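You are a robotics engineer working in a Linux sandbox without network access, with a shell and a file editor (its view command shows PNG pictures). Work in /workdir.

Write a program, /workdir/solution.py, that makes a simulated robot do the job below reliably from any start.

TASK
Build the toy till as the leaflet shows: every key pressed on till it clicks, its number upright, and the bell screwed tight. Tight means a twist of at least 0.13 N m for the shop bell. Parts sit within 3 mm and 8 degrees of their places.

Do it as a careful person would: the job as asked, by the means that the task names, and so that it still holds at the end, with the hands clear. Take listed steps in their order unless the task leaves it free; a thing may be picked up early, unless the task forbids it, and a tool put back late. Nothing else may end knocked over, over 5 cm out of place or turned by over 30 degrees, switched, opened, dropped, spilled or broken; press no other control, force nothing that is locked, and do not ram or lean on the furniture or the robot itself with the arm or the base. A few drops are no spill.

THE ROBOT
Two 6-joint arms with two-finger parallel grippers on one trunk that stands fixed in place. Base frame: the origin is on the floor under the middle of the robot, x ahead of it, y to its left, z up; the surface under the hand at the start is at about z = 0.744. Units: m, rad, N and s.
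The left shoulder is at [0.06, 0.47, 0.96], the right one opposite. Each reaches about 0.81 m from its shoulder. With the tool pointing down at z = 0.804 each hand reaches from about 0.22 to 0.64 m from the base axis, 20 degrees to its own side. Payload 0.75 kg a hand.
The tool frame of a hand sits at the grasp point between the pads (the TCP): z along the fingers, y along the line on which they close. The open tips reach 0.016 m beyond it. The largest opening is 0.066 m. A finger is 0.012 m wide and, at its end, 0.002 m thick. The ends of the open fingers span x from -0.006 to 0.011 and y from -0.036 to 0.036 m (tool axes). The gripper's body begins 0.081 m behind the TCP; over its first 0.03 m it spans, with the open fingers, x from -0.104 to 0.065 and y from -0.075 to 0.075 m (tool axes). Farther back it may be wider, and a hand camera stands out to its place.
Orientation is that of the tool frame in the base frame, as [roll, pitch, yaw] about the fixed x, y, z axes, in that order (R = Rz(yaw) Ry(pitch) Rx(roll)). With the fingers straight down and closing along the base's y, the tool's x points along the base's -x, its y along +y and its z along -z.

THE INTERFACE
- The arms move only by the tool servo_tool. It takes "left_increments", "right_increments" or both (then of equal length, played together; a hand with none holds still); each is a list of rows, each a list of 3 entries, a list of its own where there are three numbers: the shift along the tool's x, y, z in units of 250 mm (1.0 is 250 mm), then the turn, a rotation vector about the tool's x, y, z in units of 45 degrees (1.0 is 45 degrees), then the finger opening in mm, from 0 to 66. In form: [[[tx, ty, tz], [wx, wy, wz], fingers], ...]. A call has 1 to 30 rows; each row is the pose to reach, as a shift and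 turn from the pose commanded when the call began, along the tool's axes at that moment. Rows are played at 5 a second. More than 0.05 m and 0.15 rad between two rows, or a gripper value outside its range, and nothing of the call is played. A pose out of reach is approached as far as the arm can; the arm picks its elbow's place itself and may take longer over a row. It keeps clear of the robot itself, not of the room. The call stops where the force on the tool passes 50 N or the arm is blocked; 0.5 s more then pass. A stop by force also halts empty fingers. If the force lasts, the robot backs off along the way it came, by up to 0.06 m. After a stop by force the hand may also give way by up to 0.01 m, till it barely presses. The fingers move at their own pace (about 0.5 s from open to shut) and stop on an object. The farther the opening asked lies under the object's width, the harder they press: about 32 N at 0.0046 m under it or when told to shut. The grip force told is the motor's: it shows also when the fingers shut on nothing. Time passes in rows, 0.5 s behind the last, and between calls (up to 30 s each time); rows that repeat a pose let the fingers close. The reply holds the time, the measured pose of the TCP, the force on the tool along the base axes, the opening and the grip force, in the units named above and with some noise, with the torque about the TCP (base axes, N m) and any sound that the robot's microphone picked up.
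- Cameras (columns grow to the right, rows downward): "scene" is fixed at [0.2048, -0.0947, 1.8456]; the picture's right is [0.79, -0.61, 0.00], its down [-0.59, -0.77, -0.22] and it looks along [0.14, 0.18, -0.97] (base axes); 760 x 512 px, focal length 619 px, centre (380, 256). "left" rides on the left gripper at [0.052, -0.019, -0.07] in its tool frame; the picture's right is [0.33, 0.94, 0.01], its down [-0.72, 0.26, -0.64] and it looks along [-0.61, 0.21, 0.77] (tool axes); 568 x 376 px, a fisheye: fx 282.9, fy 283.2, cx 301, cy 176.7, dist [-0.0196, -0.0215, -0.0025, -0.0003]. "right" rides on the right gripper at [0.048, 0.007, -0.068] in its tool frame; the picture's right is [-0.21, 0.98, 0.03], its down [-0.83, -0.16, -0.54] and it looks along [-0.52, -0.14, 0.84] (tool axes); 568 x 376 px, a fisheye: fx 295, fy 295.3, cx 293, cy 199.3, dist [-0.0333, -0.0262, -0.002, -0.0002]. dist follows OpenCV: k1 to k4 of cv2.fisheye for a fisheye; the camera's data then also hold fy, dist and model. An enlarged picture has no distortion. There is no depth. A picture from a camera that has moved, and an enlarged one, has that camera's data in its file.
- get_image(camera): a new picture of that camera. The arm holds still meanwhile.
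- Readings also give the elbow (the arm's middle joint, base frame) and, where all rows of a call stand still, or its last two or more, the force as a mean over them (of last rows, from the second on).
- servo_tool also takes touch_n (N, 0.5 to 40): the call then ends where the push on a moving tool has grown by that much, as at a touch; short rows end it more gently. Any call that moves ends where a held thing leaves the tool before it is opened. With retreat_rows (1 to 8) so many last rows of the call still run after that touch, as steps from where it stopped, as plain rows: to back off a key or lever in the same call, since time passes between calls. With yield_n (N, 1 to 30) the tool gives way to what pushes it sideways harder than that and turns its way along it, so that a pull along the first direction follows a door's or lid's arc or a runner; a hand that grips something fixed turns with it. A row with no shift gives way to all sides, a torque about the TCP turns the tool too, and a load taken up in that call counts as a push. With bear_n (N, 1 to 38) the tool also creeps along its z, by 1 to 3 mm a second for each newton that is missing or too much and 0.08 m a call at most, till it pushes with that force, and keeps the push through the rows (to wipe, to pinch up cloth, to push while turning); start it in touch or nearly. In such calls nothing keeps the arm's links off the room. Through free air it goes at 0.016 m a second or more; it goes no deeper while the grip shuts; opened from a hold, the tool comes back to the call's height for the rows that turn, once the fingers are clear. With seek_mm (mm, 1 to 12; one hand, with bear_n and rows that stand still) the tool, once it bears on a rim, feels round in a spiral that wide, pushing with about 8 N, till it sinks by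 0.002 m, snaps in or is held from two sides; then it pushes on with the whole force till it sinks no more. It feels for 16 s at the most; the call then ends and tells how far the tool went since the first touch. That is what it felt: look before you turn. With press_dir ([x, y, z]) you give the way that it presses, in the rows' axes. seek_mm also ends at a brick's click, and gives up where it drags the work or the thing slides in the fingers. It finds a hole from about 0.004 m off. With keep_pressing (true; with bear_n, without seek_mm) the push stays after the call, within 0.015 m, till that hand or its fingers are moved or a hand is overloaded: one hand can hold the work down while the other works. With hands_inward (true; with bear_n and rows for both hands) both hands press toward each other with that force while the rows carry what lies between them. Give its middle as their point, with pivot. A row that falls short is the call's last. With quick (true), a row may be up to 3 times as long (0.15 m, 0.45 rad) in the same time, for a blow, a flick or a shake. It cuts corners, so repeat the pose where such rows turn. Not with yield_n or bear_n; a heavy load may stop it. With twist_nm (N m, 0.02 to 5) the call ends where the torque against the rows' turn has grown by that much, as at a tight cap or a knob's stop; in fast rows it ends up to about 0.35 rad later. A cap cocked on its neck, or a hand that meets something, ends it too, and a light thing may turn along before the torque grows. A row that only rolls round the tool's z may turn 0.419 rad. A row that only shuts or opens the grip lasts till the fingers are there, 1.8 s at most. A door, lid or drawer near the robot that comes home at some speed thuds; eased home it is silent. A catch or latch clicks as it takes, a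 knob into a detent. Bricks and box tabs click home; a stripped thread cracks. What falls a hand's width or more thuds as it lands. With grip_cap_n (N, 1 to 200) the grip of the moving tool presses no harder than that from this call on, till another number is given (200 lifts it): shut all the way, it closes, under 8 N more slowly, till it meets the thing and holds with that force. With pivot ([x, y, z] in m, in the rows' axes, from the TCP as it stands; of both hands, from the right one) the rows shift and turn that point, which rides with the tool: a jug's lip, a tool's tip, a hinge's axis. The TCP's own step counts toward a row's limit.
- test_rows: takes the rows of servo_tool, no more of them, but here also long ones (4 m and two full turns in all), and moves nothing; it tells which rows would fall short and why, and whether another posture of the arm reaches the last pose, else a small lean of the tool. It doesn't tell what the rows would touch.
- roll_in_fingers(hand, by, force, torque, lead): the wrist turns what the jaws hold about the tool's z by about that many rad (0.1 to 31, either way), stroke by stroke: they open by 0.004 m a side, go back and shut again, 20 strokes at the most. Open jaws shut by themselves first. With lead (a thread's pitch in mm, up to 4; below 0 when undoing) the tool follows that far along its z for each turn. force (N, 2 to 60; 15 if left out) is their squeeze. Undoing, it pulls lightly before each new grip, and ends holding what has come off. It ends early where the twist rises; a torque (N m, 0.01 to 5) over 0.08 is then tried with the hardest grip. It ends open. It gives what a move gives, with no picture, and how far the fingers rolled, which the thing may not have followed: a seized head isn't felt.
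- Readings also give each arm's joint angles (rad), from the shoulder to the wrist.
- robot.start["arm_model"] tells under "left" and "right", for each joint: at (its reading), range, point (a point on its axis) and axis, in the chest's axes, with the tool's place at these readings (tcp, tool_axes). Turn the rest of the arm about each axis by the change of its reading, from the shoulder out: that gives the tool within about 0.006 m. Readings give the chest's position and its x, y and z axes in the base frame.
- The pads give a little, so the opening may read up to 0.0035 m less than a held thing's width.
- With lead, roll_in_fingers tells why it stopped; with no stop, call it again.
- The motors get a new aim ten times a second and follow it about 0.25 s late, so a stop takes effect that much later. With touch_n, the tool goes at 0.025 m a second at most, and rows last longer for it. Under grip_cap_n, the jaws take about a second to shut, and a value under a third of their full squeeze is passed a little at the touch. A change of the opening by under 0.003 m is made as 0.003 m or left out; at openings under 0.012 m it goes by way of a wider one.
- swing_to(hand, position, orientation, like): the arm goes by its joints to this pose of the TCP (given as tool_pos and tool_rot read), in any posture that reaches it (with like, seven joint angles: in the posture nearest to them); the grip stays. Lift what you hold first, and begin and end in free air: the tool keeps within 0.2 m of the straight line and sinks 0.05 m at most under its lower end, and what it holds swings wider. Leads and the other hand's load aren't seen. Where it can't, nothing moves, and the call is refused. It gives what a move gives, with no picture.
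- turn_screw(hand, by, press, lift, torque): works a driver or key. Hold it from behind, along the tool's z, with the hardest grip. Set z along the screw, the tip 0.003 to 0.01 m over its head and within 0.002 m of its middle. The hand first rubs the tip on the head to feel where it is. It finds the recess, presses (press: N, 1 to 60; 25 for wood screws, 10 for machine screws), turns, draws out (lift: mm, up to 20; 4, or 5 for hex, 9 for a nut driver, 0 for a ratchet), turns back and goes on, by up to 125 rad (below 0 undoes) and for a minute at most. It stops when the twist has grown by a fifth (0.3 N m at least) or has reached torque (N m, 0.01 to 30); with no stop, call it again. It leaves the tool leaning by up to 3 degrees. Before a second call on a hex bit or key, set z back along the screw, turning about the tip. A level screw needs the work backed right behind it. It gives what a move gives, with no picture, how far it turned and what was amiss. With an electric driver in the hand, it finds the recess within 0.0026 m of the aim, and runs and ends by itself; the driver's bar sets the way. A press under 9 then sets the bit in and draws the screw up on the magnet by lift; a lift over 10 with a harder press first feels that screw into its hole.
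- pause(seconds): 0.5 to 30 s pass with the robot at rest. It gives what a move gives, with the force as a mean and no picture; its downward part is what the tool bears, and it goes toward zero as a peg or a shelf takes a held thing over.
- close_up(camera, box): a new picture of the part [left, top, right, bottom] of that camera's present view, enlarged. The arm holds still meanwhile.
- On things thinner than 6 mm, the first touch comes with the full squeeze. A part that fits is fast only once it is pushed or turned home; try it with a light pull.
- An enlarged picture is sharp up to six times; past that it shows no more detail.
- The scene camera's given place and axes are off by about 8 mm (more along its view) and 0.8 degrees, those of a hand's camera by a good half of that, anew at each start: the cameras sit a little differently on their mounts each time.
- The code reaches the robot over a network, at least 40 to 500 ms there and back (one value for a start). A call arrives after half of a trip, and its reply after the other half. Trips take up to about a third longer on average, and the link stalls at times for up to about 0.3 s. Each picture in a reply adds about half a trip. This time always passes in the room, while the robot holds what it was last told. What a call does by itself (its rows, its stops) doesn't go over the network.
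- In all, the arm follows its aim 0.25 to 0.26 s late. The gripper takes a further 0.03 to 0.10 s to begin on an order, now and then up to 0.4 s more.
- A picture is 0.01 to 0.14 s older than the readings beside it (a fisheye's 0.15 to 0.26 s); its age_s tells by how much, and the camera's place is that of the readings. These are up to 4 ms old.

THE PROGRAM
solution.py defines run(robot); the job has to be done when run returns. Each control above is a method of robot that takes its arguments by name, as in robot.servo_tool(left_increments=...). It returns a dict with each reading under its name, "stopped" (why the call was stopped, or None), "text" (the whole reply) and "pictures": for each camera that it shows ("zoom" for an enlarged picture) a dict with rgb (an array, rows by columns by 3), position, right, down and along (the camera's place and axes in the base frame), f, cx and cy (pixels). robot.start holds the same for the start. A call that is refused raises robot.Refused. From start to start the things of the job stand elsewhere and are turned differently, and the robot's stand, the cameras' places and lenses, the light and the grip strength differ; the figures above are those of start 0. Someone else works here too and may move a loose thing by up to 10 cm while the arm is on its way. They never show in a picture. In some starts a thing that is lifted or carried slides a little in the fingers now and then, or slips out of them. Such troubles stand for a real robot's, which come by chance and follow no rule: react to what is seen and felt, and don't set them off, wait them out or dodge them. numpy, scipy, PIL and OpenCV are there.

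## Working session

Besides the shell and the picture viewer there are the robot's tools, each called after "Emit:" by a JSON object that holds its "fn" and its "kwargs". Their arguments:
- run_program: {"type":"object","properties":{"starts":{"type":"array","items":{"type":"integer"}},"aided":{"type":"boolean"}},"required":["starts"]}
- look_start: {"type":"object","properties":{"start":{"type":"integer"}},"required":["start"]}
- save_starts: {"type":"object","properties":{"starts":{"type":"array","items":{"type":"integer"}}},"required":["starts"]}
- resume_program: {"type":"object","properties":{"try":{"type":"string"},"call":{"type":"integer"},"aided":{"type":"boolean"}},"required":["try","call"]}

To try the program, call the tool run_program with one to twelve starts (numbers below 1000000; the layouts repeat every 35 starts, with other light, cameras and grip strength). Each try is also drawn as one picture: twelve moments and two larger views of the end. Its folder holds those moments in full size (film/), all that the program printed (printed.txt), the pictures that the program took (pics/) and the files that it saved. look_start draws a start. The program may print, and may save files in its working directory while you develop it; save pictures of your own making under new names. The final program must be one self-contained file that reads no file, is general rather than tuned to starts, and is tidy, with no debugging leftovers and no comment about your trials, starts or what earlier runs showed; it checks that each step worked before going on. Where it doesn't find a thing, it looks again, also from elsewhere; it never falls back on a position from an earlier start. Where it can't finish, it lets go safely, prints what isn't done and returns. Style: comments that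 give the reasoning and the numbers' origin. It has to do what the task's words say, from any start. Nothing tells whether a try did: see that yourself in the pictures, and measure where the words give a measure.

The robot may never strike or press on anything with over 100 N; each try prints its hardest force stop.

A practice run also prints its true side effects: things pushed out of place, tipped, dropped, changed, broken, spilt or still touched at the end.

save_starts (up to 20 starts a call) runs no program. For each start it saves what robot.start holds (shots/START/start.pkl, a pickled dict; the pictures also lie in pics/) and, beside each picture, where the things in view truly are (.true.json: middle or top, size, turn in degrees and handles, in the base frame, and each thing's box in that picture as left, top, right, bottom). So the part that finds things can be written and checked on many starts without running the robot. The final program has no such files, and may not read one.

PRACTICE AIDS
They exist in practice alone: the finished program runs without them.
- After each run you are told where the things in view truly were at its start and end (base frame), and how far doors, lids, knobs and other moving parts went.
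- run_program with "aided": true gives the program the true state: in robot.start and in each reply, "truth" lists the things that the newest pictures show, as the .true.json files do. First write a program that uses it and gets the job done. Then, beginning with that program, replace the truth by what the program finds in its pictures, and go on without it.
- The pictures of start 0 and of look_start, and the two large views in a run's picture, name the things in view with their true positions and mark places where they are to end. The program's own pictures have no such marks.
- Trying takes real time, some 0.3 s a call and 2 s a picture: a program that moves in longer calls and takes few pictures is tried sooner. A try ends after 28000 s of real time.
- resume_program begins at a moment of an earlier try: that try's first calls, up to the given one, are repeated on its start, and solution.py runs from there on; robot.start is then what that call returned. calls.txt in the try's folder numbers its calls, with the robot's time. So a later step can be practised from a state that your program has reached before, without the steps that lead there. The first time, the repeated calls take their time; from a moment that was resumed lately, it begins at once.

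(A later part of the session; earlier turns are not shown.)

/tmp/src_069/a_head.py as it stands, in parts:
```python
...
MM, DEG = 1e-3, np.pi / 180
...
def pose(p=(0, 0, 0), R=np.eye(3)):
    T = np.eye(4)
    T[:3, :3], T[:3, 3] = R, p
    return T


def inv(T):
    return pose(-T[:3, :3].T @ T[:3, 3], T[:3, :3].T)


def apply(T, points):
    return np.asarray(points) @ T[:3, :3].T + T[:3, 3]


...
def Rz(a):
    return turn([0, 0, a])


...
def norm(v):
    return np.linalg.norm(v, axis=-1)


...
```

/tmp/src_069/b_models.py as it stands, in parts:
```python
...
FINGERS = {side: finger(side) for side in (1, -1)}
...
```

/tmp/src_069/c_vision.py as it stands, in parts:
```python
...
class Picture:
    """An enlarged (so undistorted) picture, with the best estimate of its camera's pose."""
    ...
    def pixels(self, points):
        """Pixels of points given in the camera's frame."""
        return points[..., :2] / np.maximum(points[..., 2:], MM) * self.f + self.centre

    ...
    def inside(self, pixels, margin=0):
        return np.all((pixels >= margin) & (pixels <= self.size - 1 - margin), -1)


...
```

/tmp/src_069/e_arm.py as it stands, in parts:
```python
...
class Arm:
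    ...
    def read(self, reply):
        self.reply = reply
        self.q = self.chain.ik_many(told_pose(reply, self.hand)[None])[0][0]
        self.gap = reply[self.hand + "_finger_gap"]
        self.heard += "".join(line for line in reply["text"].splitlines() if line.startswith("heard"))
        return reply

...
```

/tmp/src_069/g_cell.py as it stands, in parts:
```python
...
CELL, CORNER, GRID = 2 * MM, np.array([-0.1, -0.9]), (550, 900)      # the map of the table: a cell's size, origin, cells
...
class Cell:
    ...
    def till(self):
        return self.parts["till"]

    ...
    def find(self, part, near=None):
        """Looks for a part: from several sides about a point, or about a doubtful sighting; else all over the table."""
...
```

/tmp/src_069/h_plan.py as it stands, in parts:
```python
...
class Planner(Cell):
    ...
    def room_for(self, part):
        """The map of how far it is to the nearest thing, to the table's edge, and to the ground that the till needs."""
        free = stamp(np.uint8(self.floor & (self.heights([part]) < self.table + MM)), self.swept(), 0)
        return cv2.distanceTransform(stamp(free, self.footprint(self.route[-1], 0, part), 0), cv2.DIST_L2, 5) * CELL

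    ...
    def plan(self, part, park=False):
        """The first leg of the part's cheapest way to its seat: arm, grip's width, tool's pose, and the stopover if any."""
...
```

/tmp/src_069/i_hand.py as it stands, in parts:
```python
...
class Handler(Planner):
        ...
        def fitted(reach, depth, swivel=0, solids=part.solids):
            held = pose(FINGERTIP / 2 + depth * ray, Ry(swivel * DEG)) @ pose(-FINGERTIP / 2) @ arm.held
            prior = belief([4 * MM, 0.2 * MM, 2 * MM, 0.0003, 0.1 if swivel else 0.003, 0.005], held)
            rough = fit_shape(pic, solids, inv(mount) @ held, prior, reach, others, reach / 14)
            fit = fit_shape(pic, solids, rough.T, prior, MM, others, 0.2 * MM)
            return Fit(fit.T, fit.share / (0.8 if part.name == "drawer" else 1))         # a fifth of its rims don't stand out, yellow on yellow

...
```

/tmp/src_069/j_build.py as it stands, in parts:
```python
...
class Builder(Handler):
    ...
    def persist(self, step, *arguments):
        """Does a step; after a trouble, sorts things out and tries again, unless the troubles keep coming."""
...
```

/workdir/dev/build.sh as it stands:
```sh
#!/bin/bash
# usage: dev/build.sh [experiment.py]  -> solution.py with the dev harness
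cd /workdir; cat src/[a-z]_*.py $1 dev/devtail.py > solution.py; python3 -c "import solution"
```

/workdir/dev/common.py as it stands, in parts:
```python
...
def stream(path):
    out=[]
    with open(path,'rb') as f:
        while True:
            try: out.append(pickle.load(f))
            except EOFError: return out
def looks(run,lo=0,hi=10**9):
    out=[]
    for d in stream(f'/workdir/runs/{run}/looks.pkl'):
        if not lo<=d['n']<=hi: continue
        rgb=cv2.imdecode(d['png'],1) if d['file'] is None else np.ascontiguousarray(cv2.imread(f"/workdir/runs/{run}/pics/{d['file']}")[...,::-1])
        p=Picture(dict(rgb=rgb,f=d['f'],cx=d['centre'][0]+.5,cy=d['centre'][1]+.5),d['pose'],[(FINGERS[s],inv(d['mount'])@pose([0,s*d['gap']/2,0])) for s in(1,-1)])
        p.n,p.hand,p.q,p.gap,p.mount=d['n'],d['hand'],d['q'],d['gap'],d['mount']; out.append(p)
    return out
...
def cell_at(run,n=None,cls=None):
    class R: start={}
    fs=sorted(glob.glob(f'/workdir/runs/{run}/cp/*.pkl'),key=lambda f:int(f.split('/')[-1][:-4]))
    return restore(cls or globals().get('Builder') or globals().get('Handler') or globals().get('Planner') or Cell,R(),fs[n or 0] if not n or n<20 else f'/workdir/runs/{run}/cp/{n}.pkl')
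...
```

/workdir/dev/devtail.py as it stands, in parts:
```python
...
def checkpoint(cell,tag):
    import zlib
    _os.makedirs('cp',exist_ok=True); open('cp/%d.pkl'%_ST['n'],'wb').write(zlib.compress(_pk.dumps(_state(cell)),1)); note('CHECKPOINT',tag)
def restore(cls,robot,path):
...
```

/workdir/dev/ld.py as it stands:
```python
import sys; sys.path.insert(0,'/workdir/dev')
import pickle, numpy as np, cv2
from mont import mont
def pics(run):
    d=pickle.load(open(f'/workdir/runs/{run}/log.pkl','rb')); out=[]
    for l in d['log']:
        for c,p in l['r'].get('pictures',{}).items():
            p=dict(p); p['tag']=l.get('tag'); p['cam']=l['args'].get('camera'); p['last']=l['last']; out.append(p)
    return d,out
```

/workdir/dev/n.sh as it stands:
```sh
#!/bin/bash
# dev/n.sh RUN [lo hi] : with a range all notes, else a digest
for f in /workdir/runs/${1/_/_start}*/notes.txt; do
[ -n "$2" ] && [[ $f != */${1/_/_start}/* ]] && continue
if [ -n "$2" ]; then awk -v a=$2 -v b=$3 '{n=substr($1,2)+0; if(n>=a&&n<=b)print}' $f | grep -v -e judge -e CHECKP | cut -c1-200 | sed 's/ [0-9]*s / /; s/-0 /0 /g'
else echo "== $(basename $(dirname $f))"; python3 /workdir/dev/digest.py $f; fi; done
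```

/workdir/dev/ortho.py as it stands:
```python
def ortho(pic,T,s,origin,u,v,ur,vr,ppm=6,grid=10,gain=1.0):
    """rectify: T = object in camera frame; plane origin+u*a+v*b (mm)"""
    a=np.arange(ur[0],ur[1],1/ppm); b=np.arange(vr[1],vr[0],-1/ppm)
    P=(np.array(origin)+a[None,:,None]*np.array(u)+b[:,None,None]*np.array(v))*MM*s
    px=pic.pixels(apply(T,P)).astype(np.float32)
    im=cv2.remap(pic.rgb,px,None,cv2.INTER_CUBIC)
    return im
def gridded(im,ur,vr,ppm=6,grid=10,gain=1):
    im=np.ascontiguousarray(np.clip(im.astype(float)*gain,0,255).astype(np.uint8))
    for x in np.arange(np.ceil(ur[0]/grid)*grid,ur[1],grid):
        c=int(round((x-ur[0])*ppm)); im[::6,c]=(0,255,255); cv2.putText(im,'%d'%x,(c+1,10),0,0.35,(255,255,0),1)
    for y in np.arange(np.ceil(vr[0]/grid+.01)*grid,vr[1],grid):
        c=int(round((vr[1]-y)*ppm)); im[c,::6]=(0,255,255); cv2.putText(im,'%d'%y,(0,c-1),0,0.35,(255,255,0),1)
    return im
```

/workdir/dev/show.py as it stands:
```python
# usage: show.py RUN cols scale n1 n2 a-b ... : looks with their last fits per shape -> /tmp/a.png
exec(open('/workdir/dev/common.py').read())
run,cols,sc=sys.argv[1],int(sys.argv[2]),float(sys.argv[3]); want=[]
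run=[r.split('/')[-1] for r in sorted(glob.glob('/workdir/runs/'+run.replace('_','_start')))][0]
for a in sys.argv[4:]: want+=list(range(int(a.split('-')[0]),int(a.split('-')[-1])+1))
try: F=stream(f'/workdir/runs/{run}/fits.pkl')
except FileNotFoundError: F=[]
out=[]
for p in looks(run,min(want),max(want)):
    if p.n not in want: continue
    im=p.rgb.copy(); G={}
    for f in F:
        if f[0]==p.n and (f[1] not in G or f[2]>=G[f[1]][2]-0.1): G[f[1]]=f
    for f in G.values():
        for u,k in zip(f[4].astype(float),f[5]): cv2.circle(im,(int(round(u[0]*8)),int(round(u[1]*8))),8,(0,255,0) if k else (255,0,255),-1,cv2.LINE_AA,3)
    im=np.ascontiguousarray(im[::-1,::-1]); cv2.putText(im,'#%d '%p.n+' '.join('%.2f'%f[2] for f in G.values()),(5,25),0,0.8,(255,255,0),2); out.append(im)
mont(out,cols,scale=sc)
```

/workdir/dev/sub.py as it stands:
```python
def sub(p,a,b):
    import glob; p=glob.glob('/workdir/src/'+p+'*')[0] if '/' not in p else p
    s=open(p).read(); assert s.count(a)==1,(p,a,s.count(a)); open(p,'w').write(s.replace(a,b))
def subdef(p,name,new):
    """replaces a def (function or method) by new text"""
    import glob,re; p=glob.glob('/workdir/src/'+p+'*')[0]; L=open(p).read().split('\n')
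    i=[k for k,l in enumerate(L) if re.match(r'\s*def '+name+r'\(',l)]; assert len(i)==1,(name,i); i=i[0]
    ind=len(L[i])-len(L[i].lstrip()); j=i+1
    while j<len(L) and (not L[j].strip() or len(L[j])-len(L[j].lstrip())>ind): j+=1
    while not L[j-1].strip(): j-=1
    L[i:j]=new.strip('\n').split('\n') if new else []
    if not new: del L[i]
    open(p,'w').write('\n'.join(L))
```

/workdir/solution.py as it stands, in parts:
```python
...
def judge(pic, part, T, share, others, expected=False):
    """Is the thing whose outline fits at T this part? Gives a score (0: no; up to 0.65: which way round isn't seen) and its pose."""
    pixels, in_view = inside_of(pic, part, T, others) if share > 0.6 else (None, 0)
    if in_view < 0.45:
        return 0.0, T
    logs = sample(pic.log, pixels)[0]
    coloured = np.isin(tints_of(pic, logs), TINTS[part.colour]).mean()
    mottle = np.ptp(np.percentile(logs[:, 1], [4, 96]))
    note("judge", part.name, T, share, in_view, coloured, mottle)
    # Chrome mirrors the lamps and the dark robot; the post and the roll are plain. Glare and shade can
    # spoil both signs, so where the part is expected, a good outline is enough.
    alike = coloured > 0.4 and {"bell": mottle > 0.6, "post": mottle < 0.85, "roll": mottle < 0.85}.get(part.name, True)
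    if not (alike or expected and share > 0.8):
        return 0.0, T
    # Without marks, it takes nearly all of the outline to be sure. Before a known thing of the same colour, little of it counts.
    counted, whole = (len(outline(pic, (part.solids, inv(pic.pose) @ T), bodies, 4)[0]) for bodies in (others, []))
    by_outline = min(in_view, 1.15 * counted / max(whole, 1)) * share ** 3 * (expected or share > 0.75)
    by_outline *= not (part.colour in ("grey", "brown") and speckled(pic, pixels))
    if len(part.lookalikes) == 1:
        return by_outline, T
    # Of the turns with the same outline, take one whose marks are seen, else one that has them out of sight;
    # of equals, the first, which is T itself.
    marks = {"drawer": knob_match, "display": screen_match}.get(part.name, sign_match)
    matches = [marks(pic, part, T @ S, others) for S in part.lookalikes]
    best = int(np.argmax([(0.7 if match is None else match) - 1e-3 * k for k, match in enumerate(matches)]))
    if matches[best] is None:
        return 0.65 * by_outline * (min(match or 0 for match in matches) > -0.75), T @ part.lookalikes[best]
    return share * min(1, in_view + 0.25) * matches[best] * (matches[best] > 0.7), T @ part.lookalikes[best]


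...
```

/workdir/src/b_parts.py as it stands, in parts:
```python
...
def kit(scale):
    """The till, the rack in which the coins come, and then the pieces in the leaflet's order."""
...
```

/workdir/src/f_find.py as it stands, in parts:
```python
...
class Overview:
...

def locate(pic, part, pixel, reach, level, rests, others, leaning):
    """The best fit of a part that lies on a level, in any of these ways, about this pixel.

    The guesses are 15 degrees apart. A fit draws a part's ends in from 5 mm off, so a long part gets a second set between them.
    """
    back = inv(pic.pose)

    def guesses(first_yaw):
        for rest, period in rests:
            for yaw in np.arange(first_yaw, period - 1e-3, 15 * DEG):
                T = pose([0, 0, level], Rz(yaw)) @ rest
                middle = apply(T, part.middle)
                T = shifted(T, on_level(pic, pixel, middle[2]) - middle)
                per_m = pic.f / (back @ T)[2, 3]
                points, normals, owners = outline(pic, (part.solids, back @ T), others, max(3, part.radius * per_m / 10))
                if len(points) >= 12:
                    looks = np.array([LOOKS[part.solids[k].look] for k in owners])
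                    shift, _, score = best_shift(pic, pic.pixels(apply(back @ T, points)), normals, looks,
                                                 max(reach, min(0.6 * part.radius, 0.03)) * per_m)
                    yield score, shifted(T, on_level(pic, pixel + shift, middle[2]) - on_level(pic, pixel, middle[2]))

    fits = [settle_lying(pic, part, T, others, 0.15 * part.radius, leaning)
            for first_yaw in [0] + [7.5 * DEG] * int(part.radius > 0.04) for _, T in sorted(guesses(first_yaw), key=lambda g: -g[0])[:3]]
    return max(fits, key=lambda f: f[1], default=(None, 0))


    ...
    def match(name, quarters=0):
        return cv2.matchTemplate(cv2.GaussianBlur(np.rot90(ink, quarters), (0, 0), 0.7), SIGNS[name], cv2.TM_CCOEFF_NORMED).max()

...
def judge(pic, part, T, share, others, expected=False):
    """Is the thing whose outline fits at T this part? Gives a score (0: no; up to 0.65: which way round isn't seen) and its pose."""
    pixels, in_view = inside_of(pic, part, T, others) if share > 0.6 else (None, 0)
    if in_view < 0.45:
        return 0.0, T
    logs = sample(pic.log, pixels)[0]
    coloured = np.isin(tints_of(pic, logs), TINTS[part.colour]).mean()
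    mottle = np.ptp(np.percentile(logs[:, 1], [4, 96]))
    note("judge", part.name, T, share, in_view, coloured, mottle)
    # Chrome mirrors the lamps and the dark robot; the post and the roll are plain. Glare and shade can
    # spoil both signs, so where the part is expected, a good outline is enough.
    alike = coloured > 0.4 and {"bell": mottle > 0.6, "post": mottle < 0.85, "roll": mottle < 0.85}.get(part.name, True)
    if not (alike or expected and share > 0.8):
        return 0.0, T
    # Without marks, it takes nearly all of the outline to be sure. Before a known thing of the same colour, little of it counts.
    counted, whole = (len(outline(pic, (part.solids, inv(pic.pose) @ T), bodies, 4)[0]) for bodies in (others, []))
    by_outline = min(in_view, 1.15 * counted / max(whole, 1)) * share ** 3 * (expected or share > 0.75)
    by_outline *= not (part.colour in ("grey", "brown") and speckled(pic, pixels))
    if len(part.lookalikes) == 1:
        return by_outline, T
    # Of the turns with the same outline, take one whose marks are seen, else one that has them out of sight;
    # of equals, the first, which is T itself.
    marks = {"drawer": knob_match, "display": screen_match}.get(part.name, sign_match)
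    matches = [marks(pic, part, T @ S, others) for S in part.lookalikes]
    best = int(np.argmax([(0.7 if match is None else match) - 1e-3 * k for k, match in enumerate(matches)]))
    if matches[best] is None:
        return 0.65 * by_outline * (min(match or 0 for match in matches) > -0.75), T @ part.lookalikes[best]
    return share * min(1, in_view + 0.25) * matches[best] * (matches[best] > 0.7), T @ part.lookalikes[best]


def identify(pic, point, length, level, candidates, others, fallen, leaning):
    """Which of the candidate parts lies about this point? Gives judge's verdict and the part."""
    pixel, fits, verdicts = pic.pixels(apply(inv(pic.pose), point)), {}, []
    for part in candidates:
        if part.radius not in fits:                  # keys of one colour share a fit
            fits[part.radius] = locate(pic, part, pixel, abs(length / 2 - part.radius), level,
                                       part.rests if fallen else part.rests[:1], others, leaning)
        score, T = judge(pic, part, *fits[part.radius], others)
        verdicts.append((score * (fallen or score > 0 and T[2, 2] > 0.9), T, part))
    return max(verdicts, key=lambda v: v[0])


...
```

```bash
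cd /workdir && grep -h "see_again bell" runs/0[56]*/notes.txt 2>/dev/null | awk '{print $5}' | sort -n | tr '\n' ' '; echo; cat > /tmp/b3.py <<'E'
exec(open('/workdir/dev/common.py').read())
import re,os
# gather upright bell pictures with the bell's place
data=[]
for f in sorted(glob.glob('/workdir/runs/06[0-7]*/looks.pkl')):
    run=f.split('/')[-2]
    L=open(f'/workdir/runs/{run}/notes.txt').read().splitlines()
    want={}
    for l in L:
        m=re.match(r'#(\d+) \S+ judge bell <(\S+) (\S+) (\S+) .*> (\S+) ',l)
        if m and float(m[5])>0.85: want[int(m[1])]=np.array([float(m[k]) for k in (2,3,4)])*MM
    ok=[int(l.split()[0][1:]) for l in L if re.search(r'(identify .* bell (0\.[6-9]|1))|see_again bell (0\.[3-9]|1)',l)]
    want={k:v for k,v in want.items() if k in ok}
    if not want: continue
    try: c=cell_at(run,0)
    except Exception as e: print(run,e); continue
    for d in stream(f):
        if d['n'] in want:
            try: p=looks(run,d['n'],d['n'])[0]
            except Exception as e: continue
            p.log=p.blurs=None
            data.append((run,p,want[p.n],c.scale,c.table))
print(len(data)); pickle.dump([(r,p.__dict__|{'fingers':None},w,s,t) for r,p,w,s,t in data],open('/tmp/upright.pkl','wb'))
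E
OMP_NUM_THREADS=1 python3 /tmp/b3.py
```

```text
0 0 0 0.26 0.5 0.62 0.75 0.75 0.77 0.77 0.78 0.79 0.8 0.8 0.8 0.82 0.82 0.83 0.83 0.84 0.85 0.87 0.87 0.87 0.9 0.9 0.91 0.92 0.93 0.94 0.94 0.94 0.94 0.94 0.94 0.96 0.96 0.96 0.97 0.97 0.97 0.97 0.97 0.97 1 1 1 1 1 1 1 1 1 1 1 1 1 1 1 1 1 1 1 1 1 1 1 1 1 1 1 1 1 1 1 1 1 1 1 1 1 1 1 1 1 1 
73
```

```bash
cd /workdir && cat > /tmp/e.py <<'E'
exec(open('/workdir/dev/sub.py').read())
sub('f_find','''def locate(pic, part, pixel, reach, level, rests, others, leaning):''','''def locate(pic, part, pixel, reach, level, rests, others, leaning, count=3):''')
sub('f_find','''    """The best fit of a part that lies on a level, in any of these ways, about this pixel.
''','''    """The best fit of a part that lies on a level, in any of these ways, about this pixel; so many of the guesses are fitted.
''')
sub('f_find','''key=lambda g: -g[0])[:3]]''','''key=lambda g: -g[0])[:count]]''')
E
python3 /tmp/e.py; cat > /tmp/b4.py <<'E'
exec(open('/workdir/dev/common.py').read())
def load():
    out=[]
    for r,d,w,s,t in pickle.load(open('/tmp/upright.pkl','rb')):
        p=Picture(dict(rgb=d['rgb'],f=d['f'],cx=d['centre'][0]+.5,cy=d['centre'][1]+.5),d['pose'],[(FINGERS[k],inv(d['mount'])@pose([0,k*d['gap']/2,0])) for k in(1,-1)]); p.n=d['n']
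        out.append((r,p,w+[0,0,.007],s,t))
    return out
run='071_start535'; c=cell_at(run,-1)
mid=np.array([.6505,-.123,.753])
tilted=[(run,p,mid,c.scale,c.table) for p in looks(run,120,257) if p.inside(p.pixels(apply(inv(p.pose),mid)),120) and p.f/apply(inv(p.pose),mid)[2]>3000]
D_={'t':tilted,'u':load()}[sys.argv[1]]; kits={}
for r,p,w,s,t in D_:
    b=kits.setdefault(s,None) or kit(s)['bell']; kits[s]=b
    px=p.pixels(apply(inv(p.pose),w)); o=[]
    t0=time.time()
    for k in range(3):
        T,sh=locate(p,b,px,0.005,t,b.rests[k:k+1],p.fingers,False,50)
        sc=judge(p,b,T,sh,p.fingers)[0]
        o.append((sh,sc,np.degrees(np.arctan2(T[1,2],T[0,2]))))
    k=int(np.argmax([x[0] for x in o]))
    if sys.argv[1]=='t' or max(o[1][0],o[2][0])>o[0][0]-0.04: print(r[:3],r[9:],p.n,k,' | '.join('%.2f %.2f %4.0f'%x for x in o),'%.1fs'%(time.time()-t0),flush=True)
E
export OMP_NUM_THREADS=1; (python3 /tmp/b4.py u > /tmp/u.txt &  python3 /tmp/b4.py t; wait); cat /tmp/u.txt
```

```text
071 535 128 2 0.63 0.00    0 | 0.57 0.00   11 | 0.93 0.00  -91 2.0s
071 535 133 2 0.74 0.00    0 | 0.56 0.00   86 | 0.89 0.00  -82 1.8s
071 535 171 2 0.76 0.42    0 | 0.60 0.00    3 | 0.84 0.51  -88 1.6s
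071 535 174 2 0.77 0.46    0 | 0.64 0.00  146 | 0.87 0.57  -88 1.9s
071 535 187 1 0.81 0.00    0 | 0.97 0.00 -168 | 0.95 0.00  139 1.0s
071 535 197 2 0.77 0.46    0 | 0.74 0.00   48 | 0.97 0.91  -87 2.1s
071 535 204 2 0.68 0.00    0 | 0.70 0.00 -116 | 0.97 0.92  -86 2.3s
071 535 211 2 0.76 0.44    0 | 0.70 0.00 -121 | 0.97 0.91  -89 2.2s
071 535 217 2 0.71 0.00    0 | 0.71 0.00 -121 | 0.96 0.88  -86 2.2s
071 535 218 2 0.69 0.00    0 | 0.71 0.00 -121 | 0.97 0.91  -90 2.2s
071 535 222 2 0.61 0.00    0 | 0.66 0.00  158 | 0.85 0.62  -88 2.1s
071 535 225 2 0.65 0.00    0 | 0.61 0.00  162 | 0.84 0.59  -89 2.4s
071 535 226 0 0.88 0.67    0 | 0.66 0.00  156 | 0.85 0.61  -89 2.5s
071 535 230 2 0.83 0.57    0 | 0.69 0.00  135 | 0.97 0.00  -92 2.3s
071 535 234 2 0.74 0.00    0 | 0.73 0.00  -26 | 0.97 0.93  -85 2.1s
071 535 238 2 0.73 0.00    0 | 0.72 0.00 -122 | 0.97 0.90  -87 2.6s
071 535 241 2 0.67 0.00    0 | 0.73 0.00  164 | 0.79 0.50  -89 2.9s
071 535 244 2 0.75 0.00    0 | 0.70 0.00 -155 | 0.98 0.00  -92 2.7s
071 535 247 2 0.81 0.52    0 | 0.70 0.00  -28 | 0.98 0.94  -86 2.8s
071 535 250 2 0.75 0.43    0 | 0.70 0.00 -123 | 0.97 0.91  -86 2.6s
071 535 252 2 0.68 0.00    0 | 0.73 0.00 -103 | 0.92 0.79  -88 2.7s
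071 535 255 2 0.51 0.00    0 | 0.59 0.00 -100 | 0.98 0.00  -92 2.4s
071 535 257 2 0.49 0.00    0 | 0.66 0.00  -89 | 0.99 0.97  -92 2.6s
060 323 196 0 0.82 0.55    0 | 0.76 0.44 -102 | 0.80 0.51   68 2.4s
060 344 159 0 0.99 0.96    0 | 0.83 0.58  -22 | 0.95 0.85  -22 2.2s
061 371 304 2 0.53 0.00    0 | 0.70 0.00  127 | 0.71 0.00 -103 3.4s
067 525 170 0 0.92 0.78    0 | 0.77 0.46  168 | 0.91 0.75   58 1.9s
067 582 232 0 0.90 0.74    0 | 0.78 0.47  -36 | 0.89 0.70  -97 2.1s
```

```bash
cd /workdir && cat > /tmp/e.py <<'E'
exec(open('/workdir/dev/sub.py').read())
sub('f_find','''        if part.radius not in fits:                  # keys of one colour share a fit
            fits[part.radius] = locate(pic, part, pixel, abs(length / 2 - part.radius), level,
                                       part.rests if fallen else part.rests[:1], others, leaning)
''','''        if part.radius not in fits:                  # keys of one colour share a fit
            count = None if part.colour == "chrome" else 3           # a mirror is so full of edges that no guess can be ruled out
            fits[part.radius] = locate(pic, part, pixel, abs(length / 2 - part.radius), level,
                                       part.rests if fallen else part.rests[:1], others, leaning, count)
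''')
sub('f_find','''share ** 3 * (expected or share > 0.75)''','''share ** 3 * (share > 0.75 or expected and not part.marks)''')
E
python3 /tmp/e.py; ls runs/071_start535/cp; grep -n "def astray" -A8 src/*.py; grep -n "judge(" src/*.py; sed -n '/def place/,/def push_home/p' src/j_build.py
cat > /tmp/x.py <<'E'

def run(robot):
    import glob
    c = restore(Builder, robot, sorted(glob.glob('/workdir/runs/071_start535/cp/*.pkl'), key=lambda f: int(f.split('/')[-1][:-4]))[-1])
    b = c.parts["bell"]
    c.find(b, b.pose[:3, 3])
    c.persist(c.fit, b)
    checkpoint(c, "end")
E
sed -n '/def restore/,/_run=run/p' dev/devtail.py; tail -2 runs/071_start535/calls.txt | cut -c1-150; head -2 runs/071_start535/calls.txt | cut -c1-150
```

```text
208.pkl
259.pkl
src/g_cell.py:73:    def astray(self, part):
src/g_cell.py-74-        """Whether a part lies loose on the till, where it may lean on a stem."""
src/g_cell.py-75-        return part.on is None and apply(part.pose, part.points)[:, 2].min() > self.table + 0.03
src/g_cell.py-76-
src/g_cell.py-77-    def bodies(self, but=(), seen_from=np.eye(4)):
src/g_cell.py-78-        return [(p.solids, inv(seen_from) @ p.pose) for p in self.parts.values() if p.pose is not None and p not in but]
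src/g_cell.py-79-
src/g_cell.py-80-    def hiding(self, pic, but):
src/g_cell.py-81-        return pic.fingers + self.bodies(but, pic.pose)
src/f_find.py:254:def judge(pic, part, T, share, others, expected=False):
src/f_find.py:292:        score, T = judge(pic, part, *fits[part.radius], others)
src/i_hand.py:31:                    score, T = max((score, T), judge(pic, part, *fit, others, True), key=lambda verdict: verdict[0])
    def place(self, part):
        """Takes a part to its seat, presses it in if it is a push fit, and lets go."""
        if part.name == "drawer" and self.stranded(part):                # then the till must face the other hand
            self.site = None
        if self.site is None or part.name in ("drawer", "bell", *STEMS) and self.strayed > 1:        # later, no stem is free to carry it by
            self.bring_till()
        if self.astray(part) and part.name not in SLOTS:           # how it leans isn't sure; on the table it rights itself
            self.fetch(part, park=True)
        arm = self.fetch(part)
        checkpoint(self, "held " + part.name)
        arm.heard = ""
        (self.feed_drawer if part.name == "drawer" else self.enter)(arm)
        for force in PRESSES if part.name in PUSH_FITS else ():
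            if "snap" in arm.heard or (self.slide_in(arm, force) < MM and part.name not in STEMS):
                break
        # A key that hasn't clicked may have slid up in the fingers instead of down its stem.
        if part.name in STEMS and "snap" not in arm.heard and not (self.see_held(arm) and abs(self.standing_out(arm)) < 4 * MM):
            raise Trouble(f"the {part} is not on its stem")
        part.on = self.till
        self.let_go(arm, self.seat_of(part), 3 * MM)
        part.clicked = "snap" in arm.heard           # a key that the fingers held askew clicks only as they open

    def proud(self, arm, part):
        """How far a part on the till stands out of its place, the one way in which its seat leaves it free; infinite if it isn't seen."""
        self.see_till(arm)
        place, way = self.till.pose @ part.place, self.way_out(part)
        pic = arm.look_at(apply(part.pose, part.middle), part.radius + 0.02)
        others, guesses = self.hiding(pic, [part]), [(part.solids, out) for out in (0, 3, 6, 10)]
        if part.name == "bell":                      # its skirt mirrors the deck, so only the dome shows
            guesses = [([DOME.resized(self.scale)], out) for out in (0, 2, 4, 6, 8)]
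        if part.name == "drawer":                    # and of a drawer that is nearly shut, only the knob
            knob = [solid.moved(np.eye(4), solid.look == "blue") for solid in part.solids]
            guesses = [(knob, out) for out in range(0, 80, 4)] + [(part.solids, out) for out in range(40, 104, 4)]
        tilt = 0.003 if part.name in STEMS else 0.02
        spread = 4 * MM * np.abs(way @ place[:3, :3]) + 0.3 * MM + X * 1.5 * MM * (part.name in ("roll", "drawer"))
        fit = max((fit_shape(pic, solids, inv(pic.pose) @ shifted(place, out * MM * way), belief([*spread, tilt, tilt, 0.03]),
                             0.7 * MM, others, 0.3 * MM) for solids, out in guesses), key=lambda f: f.share)
        note("proud", part.name, fit.share, inv(place) @ pic.pose @ fit.T)
        if fit.share < 0.7 or part.name in STEMS and norm((pic.pose @ fit.T - place)[:2, 3]) > 2 * MM:
            return np.inf
        part.pose = pic.pose @ fit.T
        return (part.pose - place)[:3, 3] @ way

    def measure(self, part):
        """proud, from where the hand is or else from other sides; a doubtful case gets a second view."""
        outs = [self.proud(self.arms[self.busy], part)]
        for spin, side in ((0, 0), (70, 20), (-70, -20), (150, 0)):
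            point = apply(part.pose, part.middle - Y * 0.06 * (part.name == "drawer"))
            arm = self.nearest_arm(point)
            if np.isfinite(outs).sum() < 1 + (HOME < min(outs) < 5 * HOME) and self.view_from(arm, point, 0.22, spin * DEG, side * DEG, 20 * DEG):
                outs.append(self.proud(arm, part))
        if np.isfinite(min(outs)) or part.clicked:   # where the camera fails, the click has to do
            return np.nan_to_num(min(outs), posinf=0)
        part.lose()
        raise Trouble(f"the {part} is not seen in its seat")

    def poke(self, part, point, poses):
        """The arm, and its tool's pose in the part's frame, that best has shut fingertips at a point of the part."""
        turned = [Rx(a * DEG) @ Ry(b * DEG) @ Rz(c * 90 * DEG) @ DOWN for a in range(-24, 33, 8) for b in range(-24, 25, 8) for c in range(4)]
        tools = np.array([pose(np.array(point) * MM * self.scale - R @ FINGERTIP, R) for R in turned])
        costs = np.array([self.holds(arm, part, np.array(poses), self.obstacles(part), True, (tools, np.full(len(tools), -LEEWAY)))[0].sum(0)
                          for arm in self.arms.values()])
        k, best = np.unravel_index(costs.argmin(), costs.shape)
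        note("poke", HANDS[k], costs.min(), tools[best])
        if np.isinf(costs.min()):
            raise Trouble(f"no hand reaches the {part}")
        arm = self.arms[HANDS[k]]
        return arm, inv(poses[0]) @ self.holds(arm, part, poses[0][None], [], True, (tools[best][None], np.zeros(1)))[1][0, 0]

    def push_home(self, part, force):
def restore(cls,robot,path):
    import zlib
    d=_pk.loads(zlib.decompress(open(path,'rb').read())); st=d['start']; now=robot.start; robot.start=_ST['start']=st
    for p in st['pictures'].values(): p['rgb']=np.zeros(p['shape'],np.uint8)
    c=cls(robot); c.__dict__.update(d['cell']); c.parts=kit(c.scale); _ST['n']=int(path.split('/')[-1][:-4])
    if c.towers is None:
        lab=cv2.connectedComponents(np.uint8(c.clutter>c.table+MM))[1]; size=np.sqrt(np.bincount(lab.ravel()))[lab]*CELL
        c.towers=cv2.dilate(np.float32(c.table+0.28*(c.clutter>c.table+0.1)*(size>0.12)),disc(0.012))
    for n,v in d['parts'].items(): c.parts[n].__dict__.update(v); c.parts[n].on=c.parts.get(v.get('on'))
    for h,(a,ch) in d['arms'].items():
        c.arms[h].__dict__.update(a); c.arms[h].chain.__dict__.update(ch); c.arms[h].part=c.parts.get(a['part'])
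        if a['habit'].shape[1]==2: c.arms[h].habit=np.pad(a['habit'],((0,0),(0,1))); c.arms[h].doubt=np.pad(a['doubt'],((0,0),(0,1),(0,1)))
    for p in st['pictures'].values(): del p['rgb']
    if 'left_tool_pos' in now:
        for a in c.arms.values(): a.read(now)
    return c
_run=run
648 966.2 s servo_tool
649 968.8 s servo_tool
1 1.7 s swing_to
2 4.2 s swing_to
```

```bash
cd /workdir && dev/build.sh /tmp/x.py && grep -n "DOME" src/*.py
```

```text
src/j_build.py:17:DOME = lathed("brown", [(17.3 * np.cos(a), 5.5 + 9.3 * np.sin(a)) for a in np.linspace(0, 1.4, 6)])
src/j_build.py:155:            guesses = [([DOME.resized(self.scale)], out) for out in (0, 2, 4, 6, 8)]
```

Emit:
{"fn": "resume_program", "kwargs": {"try": "071_start535", "call": 649}}

```text
start 535: the program ran to its end; ended at 1277 s after 148 calls; force stops 0; side effects: none; picture: runs/072_start535/film.png
truly, at the start (base frame, m): till body middle [0.503, -0.028, 0.782], turned -98.0 degrees; cash insert middle [0.561, 0.382, 0.759], turned 179.0 degrees; display post middle [0.562, -0.427, 0.775], turned 77.0 degrees; price display middle [0.547, -0.326, 0.762], turned -90.0 degrees; paper roll middle [0.363, -0.199, 0.758], turned 59.0 degrees; gold play coin middle [0.447, -0.408, 0.763], turned 109.0 degrees; silver play coin middle [0.416, -0.317, 0.761], turned 109.0 degrees; brown play coin middle [0.432, -0.363, 0.759], turned 109.0 degrees; number five key middle [0.371, 0.174, 0.749], turned -80.0 degrees; number seven key middle [0.294, 0.268, 0.749], turned 107.0 degrees; number two key middle [0.3, 0.039, 0.749], turned -156.0 degrees; number nine key middle [0.351, -0.01, 0.749], turned -160.0 degrees; number one key middle [0.308, 0.425, 0.749],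 turned 26.0 degrees; number zero key middle [0.323, 0.138, 0.749], turned 89.0 degrees; number eight key middle [0.658, 0.085, 0.749], turned -166.0 degrees; number three key middle [0.339, -0.083, 0.749], turned -151.0 degrees
truly, at the end (base frame, m): till body middle [0.394, -0.01, 0.782], turned -167.0 degrees; cash insert middle [0.387, 0.026, 0.765], turned -167.0 degrees; display post middle [0.562, -0.427, 0.775], turned 77.0 degrees; price display middle [0.547, -0.326, 0.762], turned -90.0 degrees; paper roll middle [0.363, -0.199, 0.758], turned 59.0 degrees; gold play coin middle [0.447, -0.408, 0.763], turned 109.0 degrees; silver play coin middle [0.416, -0.317, 0.761], turned 109.0 degrees; brown play coin middle [0.432, -0.363, 0.759], turned 109.0 degrees; number five key middle [0.424, 0.495, 0.749], turned -31.0 degrees; number seven key middle [0.294, 0.268, 0.749], turned 107.0 degrees; number two key middle [0.266, 0.233, 0.749], turned 179.0 degrees; number nine key middle [0.289, -0.177, 0.749], turned -121.0 degrees; number one key middle [0.308, 0.425, 0.749], turned 26.0 degrees; number zero key middle [0.363, 0.34, 0.749], turned 179.0 degrees; number eight key middle [0.658, 0.085, 0.749], turned -166.0 degrees; number three key middle [0.51, 0.243, 0.749], turned -151.0 degrees
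bell: tightened with 0.23 N m
real 263 s, cpu 12 s, 480 MB
```

```bash
cd /workdir && dev/n.sh 072_535 0 1000 | head -70; grep -h "see_again bell" runs/072_start535/notes.txt | awk '{print substr($1,2)}' | tr '\n' ' ' > /tmp/ns; OMP_NUM_THREADS=1 python3 dev/show.py 072_535 4 0.6 $(cat /tmp/ns)
```

```text
#262 identify [0.65 -0.12 0.76] 0.06 bell 0.94
#262 find bell 0.94 <649.0 -119.8 760.9 y-1.0 t143.0>
#262 plan bell right 2.3 10.4 <645.5 -128.5 769.5 y86.2 t132.9> <422.0 -498.0 759.6 y0.0 t90.0>
#265 see_again bell 0.93 [0.81 -0.71 -0.54 0 0.4 -0.53]
#267 steer 0 [0.76 0.73 0.24]
#268 grip bell 33.3 35 33
#272 set_down 0
#273 down [0.32 -1.1 0.91]
#277 plan bell right 1.4 5.5 <422.0 -507.0 768.5 y-90.0 t135.0> <422.0 -498.0 749.3 y0.0 t0.0>
#281 see_again bell 0.69 [-0.04 0 1.9 0 -13.9 -0]
#283 steer 0 [1.7 0.14 0.63]
#284 grip bell 33.6 35 33.3
#288 set_down 0
#289 down [-1.3 -0.03 0.19]
#293 plan bell right 0.02 0.59 <422.0 -498.0 762.0 y180.0 t180.0> None
#295 see_again bell 1 [-2 0.11 0 0 0 10.9]
#298 steer 1 [0.5 -0.31 0.16]
#299 grip bell 33.9 35 33.3
#303 see_till 0.95 [0.41 0.39 -0.66 6.3 -5.4 -1.7]
#305 see_till 0.93 [0.2 -0.06 -0.34 -0.69 -5.1 0.72]
#307 steer 2 [0.26 -0.56 1.9]
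#308 slide_in bell 2 <-0.0 0.2 0.7 y134.8 t0.0>
#313 see_till 0.95 [-0.07 0.48 0.36 -0.49 4 0.49]
#314 proud bell 1 <-0.1 0.2 3.8 y-0.1 t0.2>
#317 see_till 0.99 [-0.33 -0.12 -0.24 -0.22 6.1 0.83]
#318 proud bell 0.91 <-0.4 -0.2 3.4 y0.2 t2.1>
#321 see_till 0.92 [0.01 0.15 0.21 3.1 -9.4 1.6]
#322 proud bell 0.99 <0.4 0.0 4.3 y-0.2 t0.5>
#324 steer 1 [0.67 0.07 0.52]
#337 see_till 0.92 [1.6 1.3 -0.27 3.2 -3.9 -13.5]
#338 proud bell 0.97 <0.2 0.1 2.6 y0.4 t1.6>
#339 steer 0 [-0.55 0.09 -0.39]
#352 see_till 0.92 [-0.25 0.08 0.02 -0.34 1.1 0.16]
#353 proud bell 0.98 <0.3 0.2 1.3 y-0.0 t1.6>
#355 steer 1 [-0.17 -0.2 -0.44]
#368 see_till 0.91 [0.23 -0.16 0.11 0.03 -0.18 1.5]
#369 proud bell 0.98 <0.3 0.2 0.0 y-0.1 t1.6>
#370 steer 0 [-0.09 0.17 0.1]
#383 see_till 0.91 [0.17 -0.06 0.26 -0.07 -0.9 -0.15]
#384 proud bell 0.97 <0.3 0.1 -1.0 y-0.2 t1.6>
#385 steer 0 [0.09 -0.04 0.32]
#393   REPLY servo_tool [stopped in row 7 (right hand): the torque grew by the amount asked; the commanded pose is now the measured one]
#395 tighten [0.06] 0.1
#396 tighten [0.03] 0.1
#397 tighten [0.23] 0.1
#398 tighten [0.32] 0.1
#399 tighten [0.32] 0.1
#400 tighten [0.47] 0.1
#404 see_till 0.91 [-0.49 0.03 -0.54 -0.8 8.2 -2.4]
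#405 proud bell 1 <0.1 0.2 -1.6 y0.0 t0.1>
#406 see_till 0.91 [-0.02 -0.11 -0.02 -0.21 0.01 0.01]
#407 proud bell 1 <0.1 0.2 -1.4 y0.1 t0.1>
```

View /tmp/a.png

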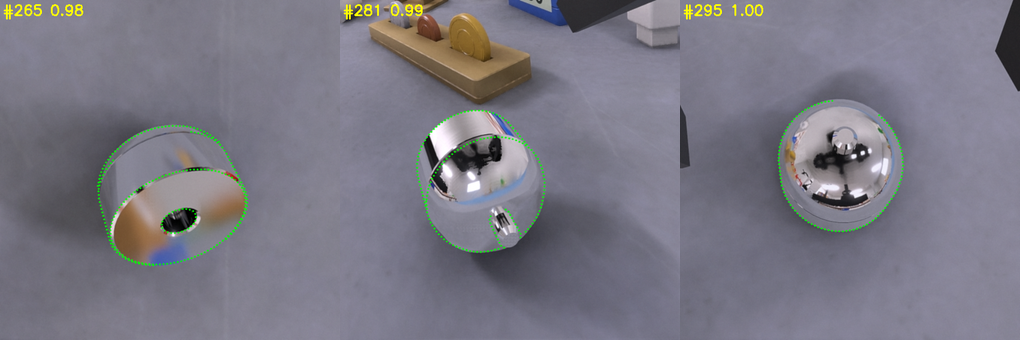

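```bash
cd /workdir && grep "#281" runs/072_start535/notes.txt | cut -c1-150; cat > /tmp/b5.py <<'E'
exec(open('/workdir/dev/common.py').read())
c=cell_at('071_start535',-1); b=c.parts['bell']; rng=np.random.default_rng(int(sys.argv[1]))
b.pose=None; room=c.room_for(b)
places=CORNER+np.argwhere(room>0.025)*CELL
places=places[(norm(places-c.till.pose[:2,3])<0.4)]
bad=0
for k in range(24):
    rest=b.rests[1+k%2][0]; xy=places[rng.integers(len(places))]; yaw=rng.uniform(0,6.28)
    b.pose=pose([*xy,c.table],Rz(yaw))@rest; t=time.time(); legs=0; T0=b.pose
    try:
        while legs<6:
            arm,w,tool,stop=c.plan(b); legs+=1
            if stop is None: break
            b.pose=stop
        r=legs
    except Trouble as e: r=str(e)
    print(1+k%2,(xy*1e3).round(),T0[:3,2].round(1),r,'%.0fs'%(time.time()-t),flush=True)
E
export OMP_NUM_THREADS=1; (python3 /tmp/b5.py 1 > /tmp/u.txt &  python3 /tmp/b5.py 2; wait); cat /tmp/u.txt
```

```text
#281 1018s judge bell <422.0 -499.9 759.6 y-0.7 t90.0> 0.87 1 0.99 1.9
#281 1018s judge bell <422.0 -499.9 759.6 y-0.8 t90.0> 0.88 1 0.99 1.9
#281 1018s judge bell <421.9 -500.0 759.6 y-0.8 t90.0> 0.88 1 0.99 1.9
#281 1018s judge bell <422.0 -499.9 759.6 y-0.6 t90.0> 0.87 1 0.99 1.9
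#281 1018s judge bell <422.0 -499.9 759.6 y-0.8 t90.0> 0.88 1 0.99 1.9
#281 1018s judge bell <422.0 -499.9 759.6 y-0.7 t90.0> 0.88 1 0.99 1.9
#281 1018s see_again bell 0.69 [-0.04 0 1.9 0 -13.9 -0]
1 [646. 252.] [1.  0.3 0. ] 3 4s
2 [390. 226.] [-0.6 -0.2 -0.8] 3 4s
1 [ 510. -140.] [-0.6  0.8  0. ] 3 4s
2 [ 308. -294.] [-0.6  0.1 -0.8] 3 3s
1 [702. 240.] [ 0.3 -0.9  0. ] 3 3s
2 [ 348. -334.] [ 0.6  0.1 -0.8] 3 3s
1 [354. 172.] [-0.4  0.9  0. ] 3 4s
2 [598. 180.] [ 0.5 -0.4 -0.8] 4 5s
1 [ 624. -316.] [-0.9  0.5  0. ] 3 3s
2 [ 502. -284.] [ 0.3  0.5 -0.8] 3 4s
1 [364. 140.] [-0.2 -1.   0. ] 3 4s
2 [592.  10.] [-0.5  0.2 -0.8] 3 3s
1 [ 478. -310.] [ 0.9 -0.4  0. ] 3 4s
2 [482. 372.] [ 0.5  0.3 -0.8] 3 4s
1 [576. -64.] [-0.6 -0.8  0. ] 2 2s
2 [ 550. -116.] [-0.6 -0.1 -0.8] 3 3s
1 [ 692. -268.] [-0.5 -0.9  0. ] 2 2s
2 [434. 154.] [ 0.1  0.6 -0.8] 3 3s
1 [572.  72.] [ 0.6 -0.8  0. ] 3 3s
2 [608. 134.] [ 0.4 -0.5 -0.8] 4 5s
1 [684. 122.] [-0.7 -0.7  0. ] 3 3s
2 [354. 214.] [-0.5  0.3 -0.8] 3 4s
1 [542. 362.] [-0.8  0.6  0. ] 3 4s
2 [650. -10.] [ 0.3  0.5 -0.8] 4 5s
1 [524. 346.] [-0.3 -1.   0. ] 3 3s
2 [550.  44.] [ 0.5 -0.4 -0.8] 4 5s
1 [642. 226.] [0.9 0.4 0. ] 3 4s
2 [ 682. -192.] [ 0.3  0.5 -0.8] 4 5s
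1 [398. 206.] [0.5 0.8 0. ] 3 3s
2 [644. -34.] [-0.2  0.6 -0.8] no hand can take the bell from where it lies 0s
1 [ 306. -392.] [-1. -0.  0.] 3 4s
2 [ 280. -324.] [-0.1  0.6 -0.8] 3 3s
1 [ 642. -268.] [-1.  -0.2  0. ] 3 4s
2 [444. 212.] [ 0.6  0.2 -0.8] 3 4s
1 [320. 182.] [ 0.7 -0.7  0. ] 3 4s
2 [ 512. -374.] [ 0.3  0.5 -0.8] 3 3s
1 [666. 236.] [1.  0.1 0. ] 3 3s
2 [ 356. -318.] [-0.6  0.  -0.8] 3 4s
1 [294. 350.] [0.1 1.  0. ] 3 3s
2 [ 404. -134.] [-0.1 -0.6 -0.8] 3 3s
1 [ 624. -322.] [-1.   0.2  0. ] 3 3s
2 [ 686. -114.] [-0.2  0.6 -0.8] no hand can take the bell from where it lies 0s
1 [ 674. -144.] [ 0.8 -0.5  0. ] 3 3s
2 [ 402. -404.] [-0.1 -0.6 -0.8] 3 3s
1 [496. 326.] [ 0.7 -0.7  0. ] 3 3s
2 [552.  36.] [-0.4  0.4 -0.8] 3 3s
1 [ 512. -126.] [-0.7  0.8  0. ] 3 4s
2 [630.  42.] [-0.3 -0.5 -0.8] 3 3s
```

```bash
cd /workdir && cat > /tmp/e.py <<'E'
exec(open('/workdir/dev/sub.py').read())
sub('f_find','''    by_outline = min(in_view, 1.15 * counted / max(whole, 1)) * share ** 3 * (share > 0.75 or expected and not part.marks)
''','''    by_outline = min(in_view, 1.15 * counted / max(whole, 1)) * share ** 3
    by_outline *= share > 0.75 or expected and part.colour != "chrome"           # a bell that lies quite otherwise still fits to that share
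''')
E
python3 /tmp/e.py; python3 dev/final.py; cp solution.py old/final_073.py; diff old/final_069.py solution.py; wc solution.py
```

```text
2489 lines; longest 146
253c253,254
<     rests: the ways it can lie, as (turn, the yaw after which that repeats), the usual one first.
---
>     rests: the ways it can lie, as (turn, the yaw after which that repeats), the usual one first;
>     marks: further solids, whose outlines show only once it has fallen over.
256c257
<     def __init__(self, name, colour, scale, solids, place, grips, rests, twins=turns(Z, 1), lookalikes=turns(Z, 1)):
---
>     def __init__(self, name, colour, scale, solids, place, grips, rests, twins=turns(Z, 1), lookalikes=turns(Z, 1), marks=()):
258c259
<         self.solids = [solid.resized(scale) for solid in solids]
---
>         self.solids, self.marks = ([solid.resized(scale) for solid in shape] for shape in (solids, marks))
281a283,285
>     def shape_at(self, T):
>         return self.solids + self.marks * int(T[2, 2] < 0.9)
> 
306c310,313
<     parts.append(Part("bell", "chrome", scale, shape, (*STUD, 65.4), [((0, 0, 0), Y, 34, 3.5)], [(level, 1)], turns(Z, 24)))
---
>     marks = [lathed("grey", [(17.05, 6.5)] + [(r + 0.1, z + 0.1) for r, z in dome[1:]]), lathed("chrome", ((2.7, 14.5), (2.7, 20))),
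>              lathed("grey", ((16.6, -7.02), (16.6, -7))), lathed("chrome", ((4.3, -7.04), (4.3, -7.02)))]    # dome, knob, underside, hole
>     parts.append(Part("bell", "chrome", scale, shape, (*STUD, 65.4), [((0, 0, 0), Y, 34, 3.5)],
>                       [(level, 1), (on_side, 360), (Rx(143 * DEG), 360)], turns(Z, 24), marks=marks))         # the last: on dome and knob
1000c1007
<     F, share = settle(pic, part.solids, T, others, reach, leaning)
---
>     F, share = settle(pic, part.shape_at(T), T, others, reach, leaning)
1006,1007c1013,1014
< def locate(pic, part, pixel, reach, level, rests, others, leaning):
<     """The best fit of a part that lies on a level, in any of these ways, about this pixel.
---
> def locate(pic, part, pixel, reach, level, rests, others, leaning, count=3):
>     """The best fit of a part that lies on a level, in any of these ways, about this pixel; so many of the guesses are fitted.
1028c1035
<             for first_yaw in [0] + [7.5 * DEG] * int(part.radius > 0.04) for _, T in sorted(guesses(first_yaw), key=lambda g: -g[0])[:3]]
---
>             for first_yaw in [0] + [7.5 * DEG] * int(part.radius > 0.04) for _, T in sorted(guesses(first_yaw), key=lambda g: -g[0])[:count]]
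1121c1128,1129
<     by_outline = min(in_view, 1.15 * counted / max(whole, 1)) * share ** 3 * (expected or share > 0.75)
---
>     by_outline = min(in_view, 1.15 * counted / max(whole, 1)) * share ** 3
>     by_outline *= share > 0.75 or expected and part.colour != "chrome"           # a bell that lies quite otherwise still fits to that share
1139a1148
>             count = None if part.colour == "chrome" else 3           # a mirror is so full of edges that no guess can be ruled out
1141c1150
<                                        part.rests if fallen else part.rests[:1], others, leaning)
---
>                                        part.rests if fallen else part.rests[:1], others, leaning, count)
  2488  18855 142485 solution.py
```

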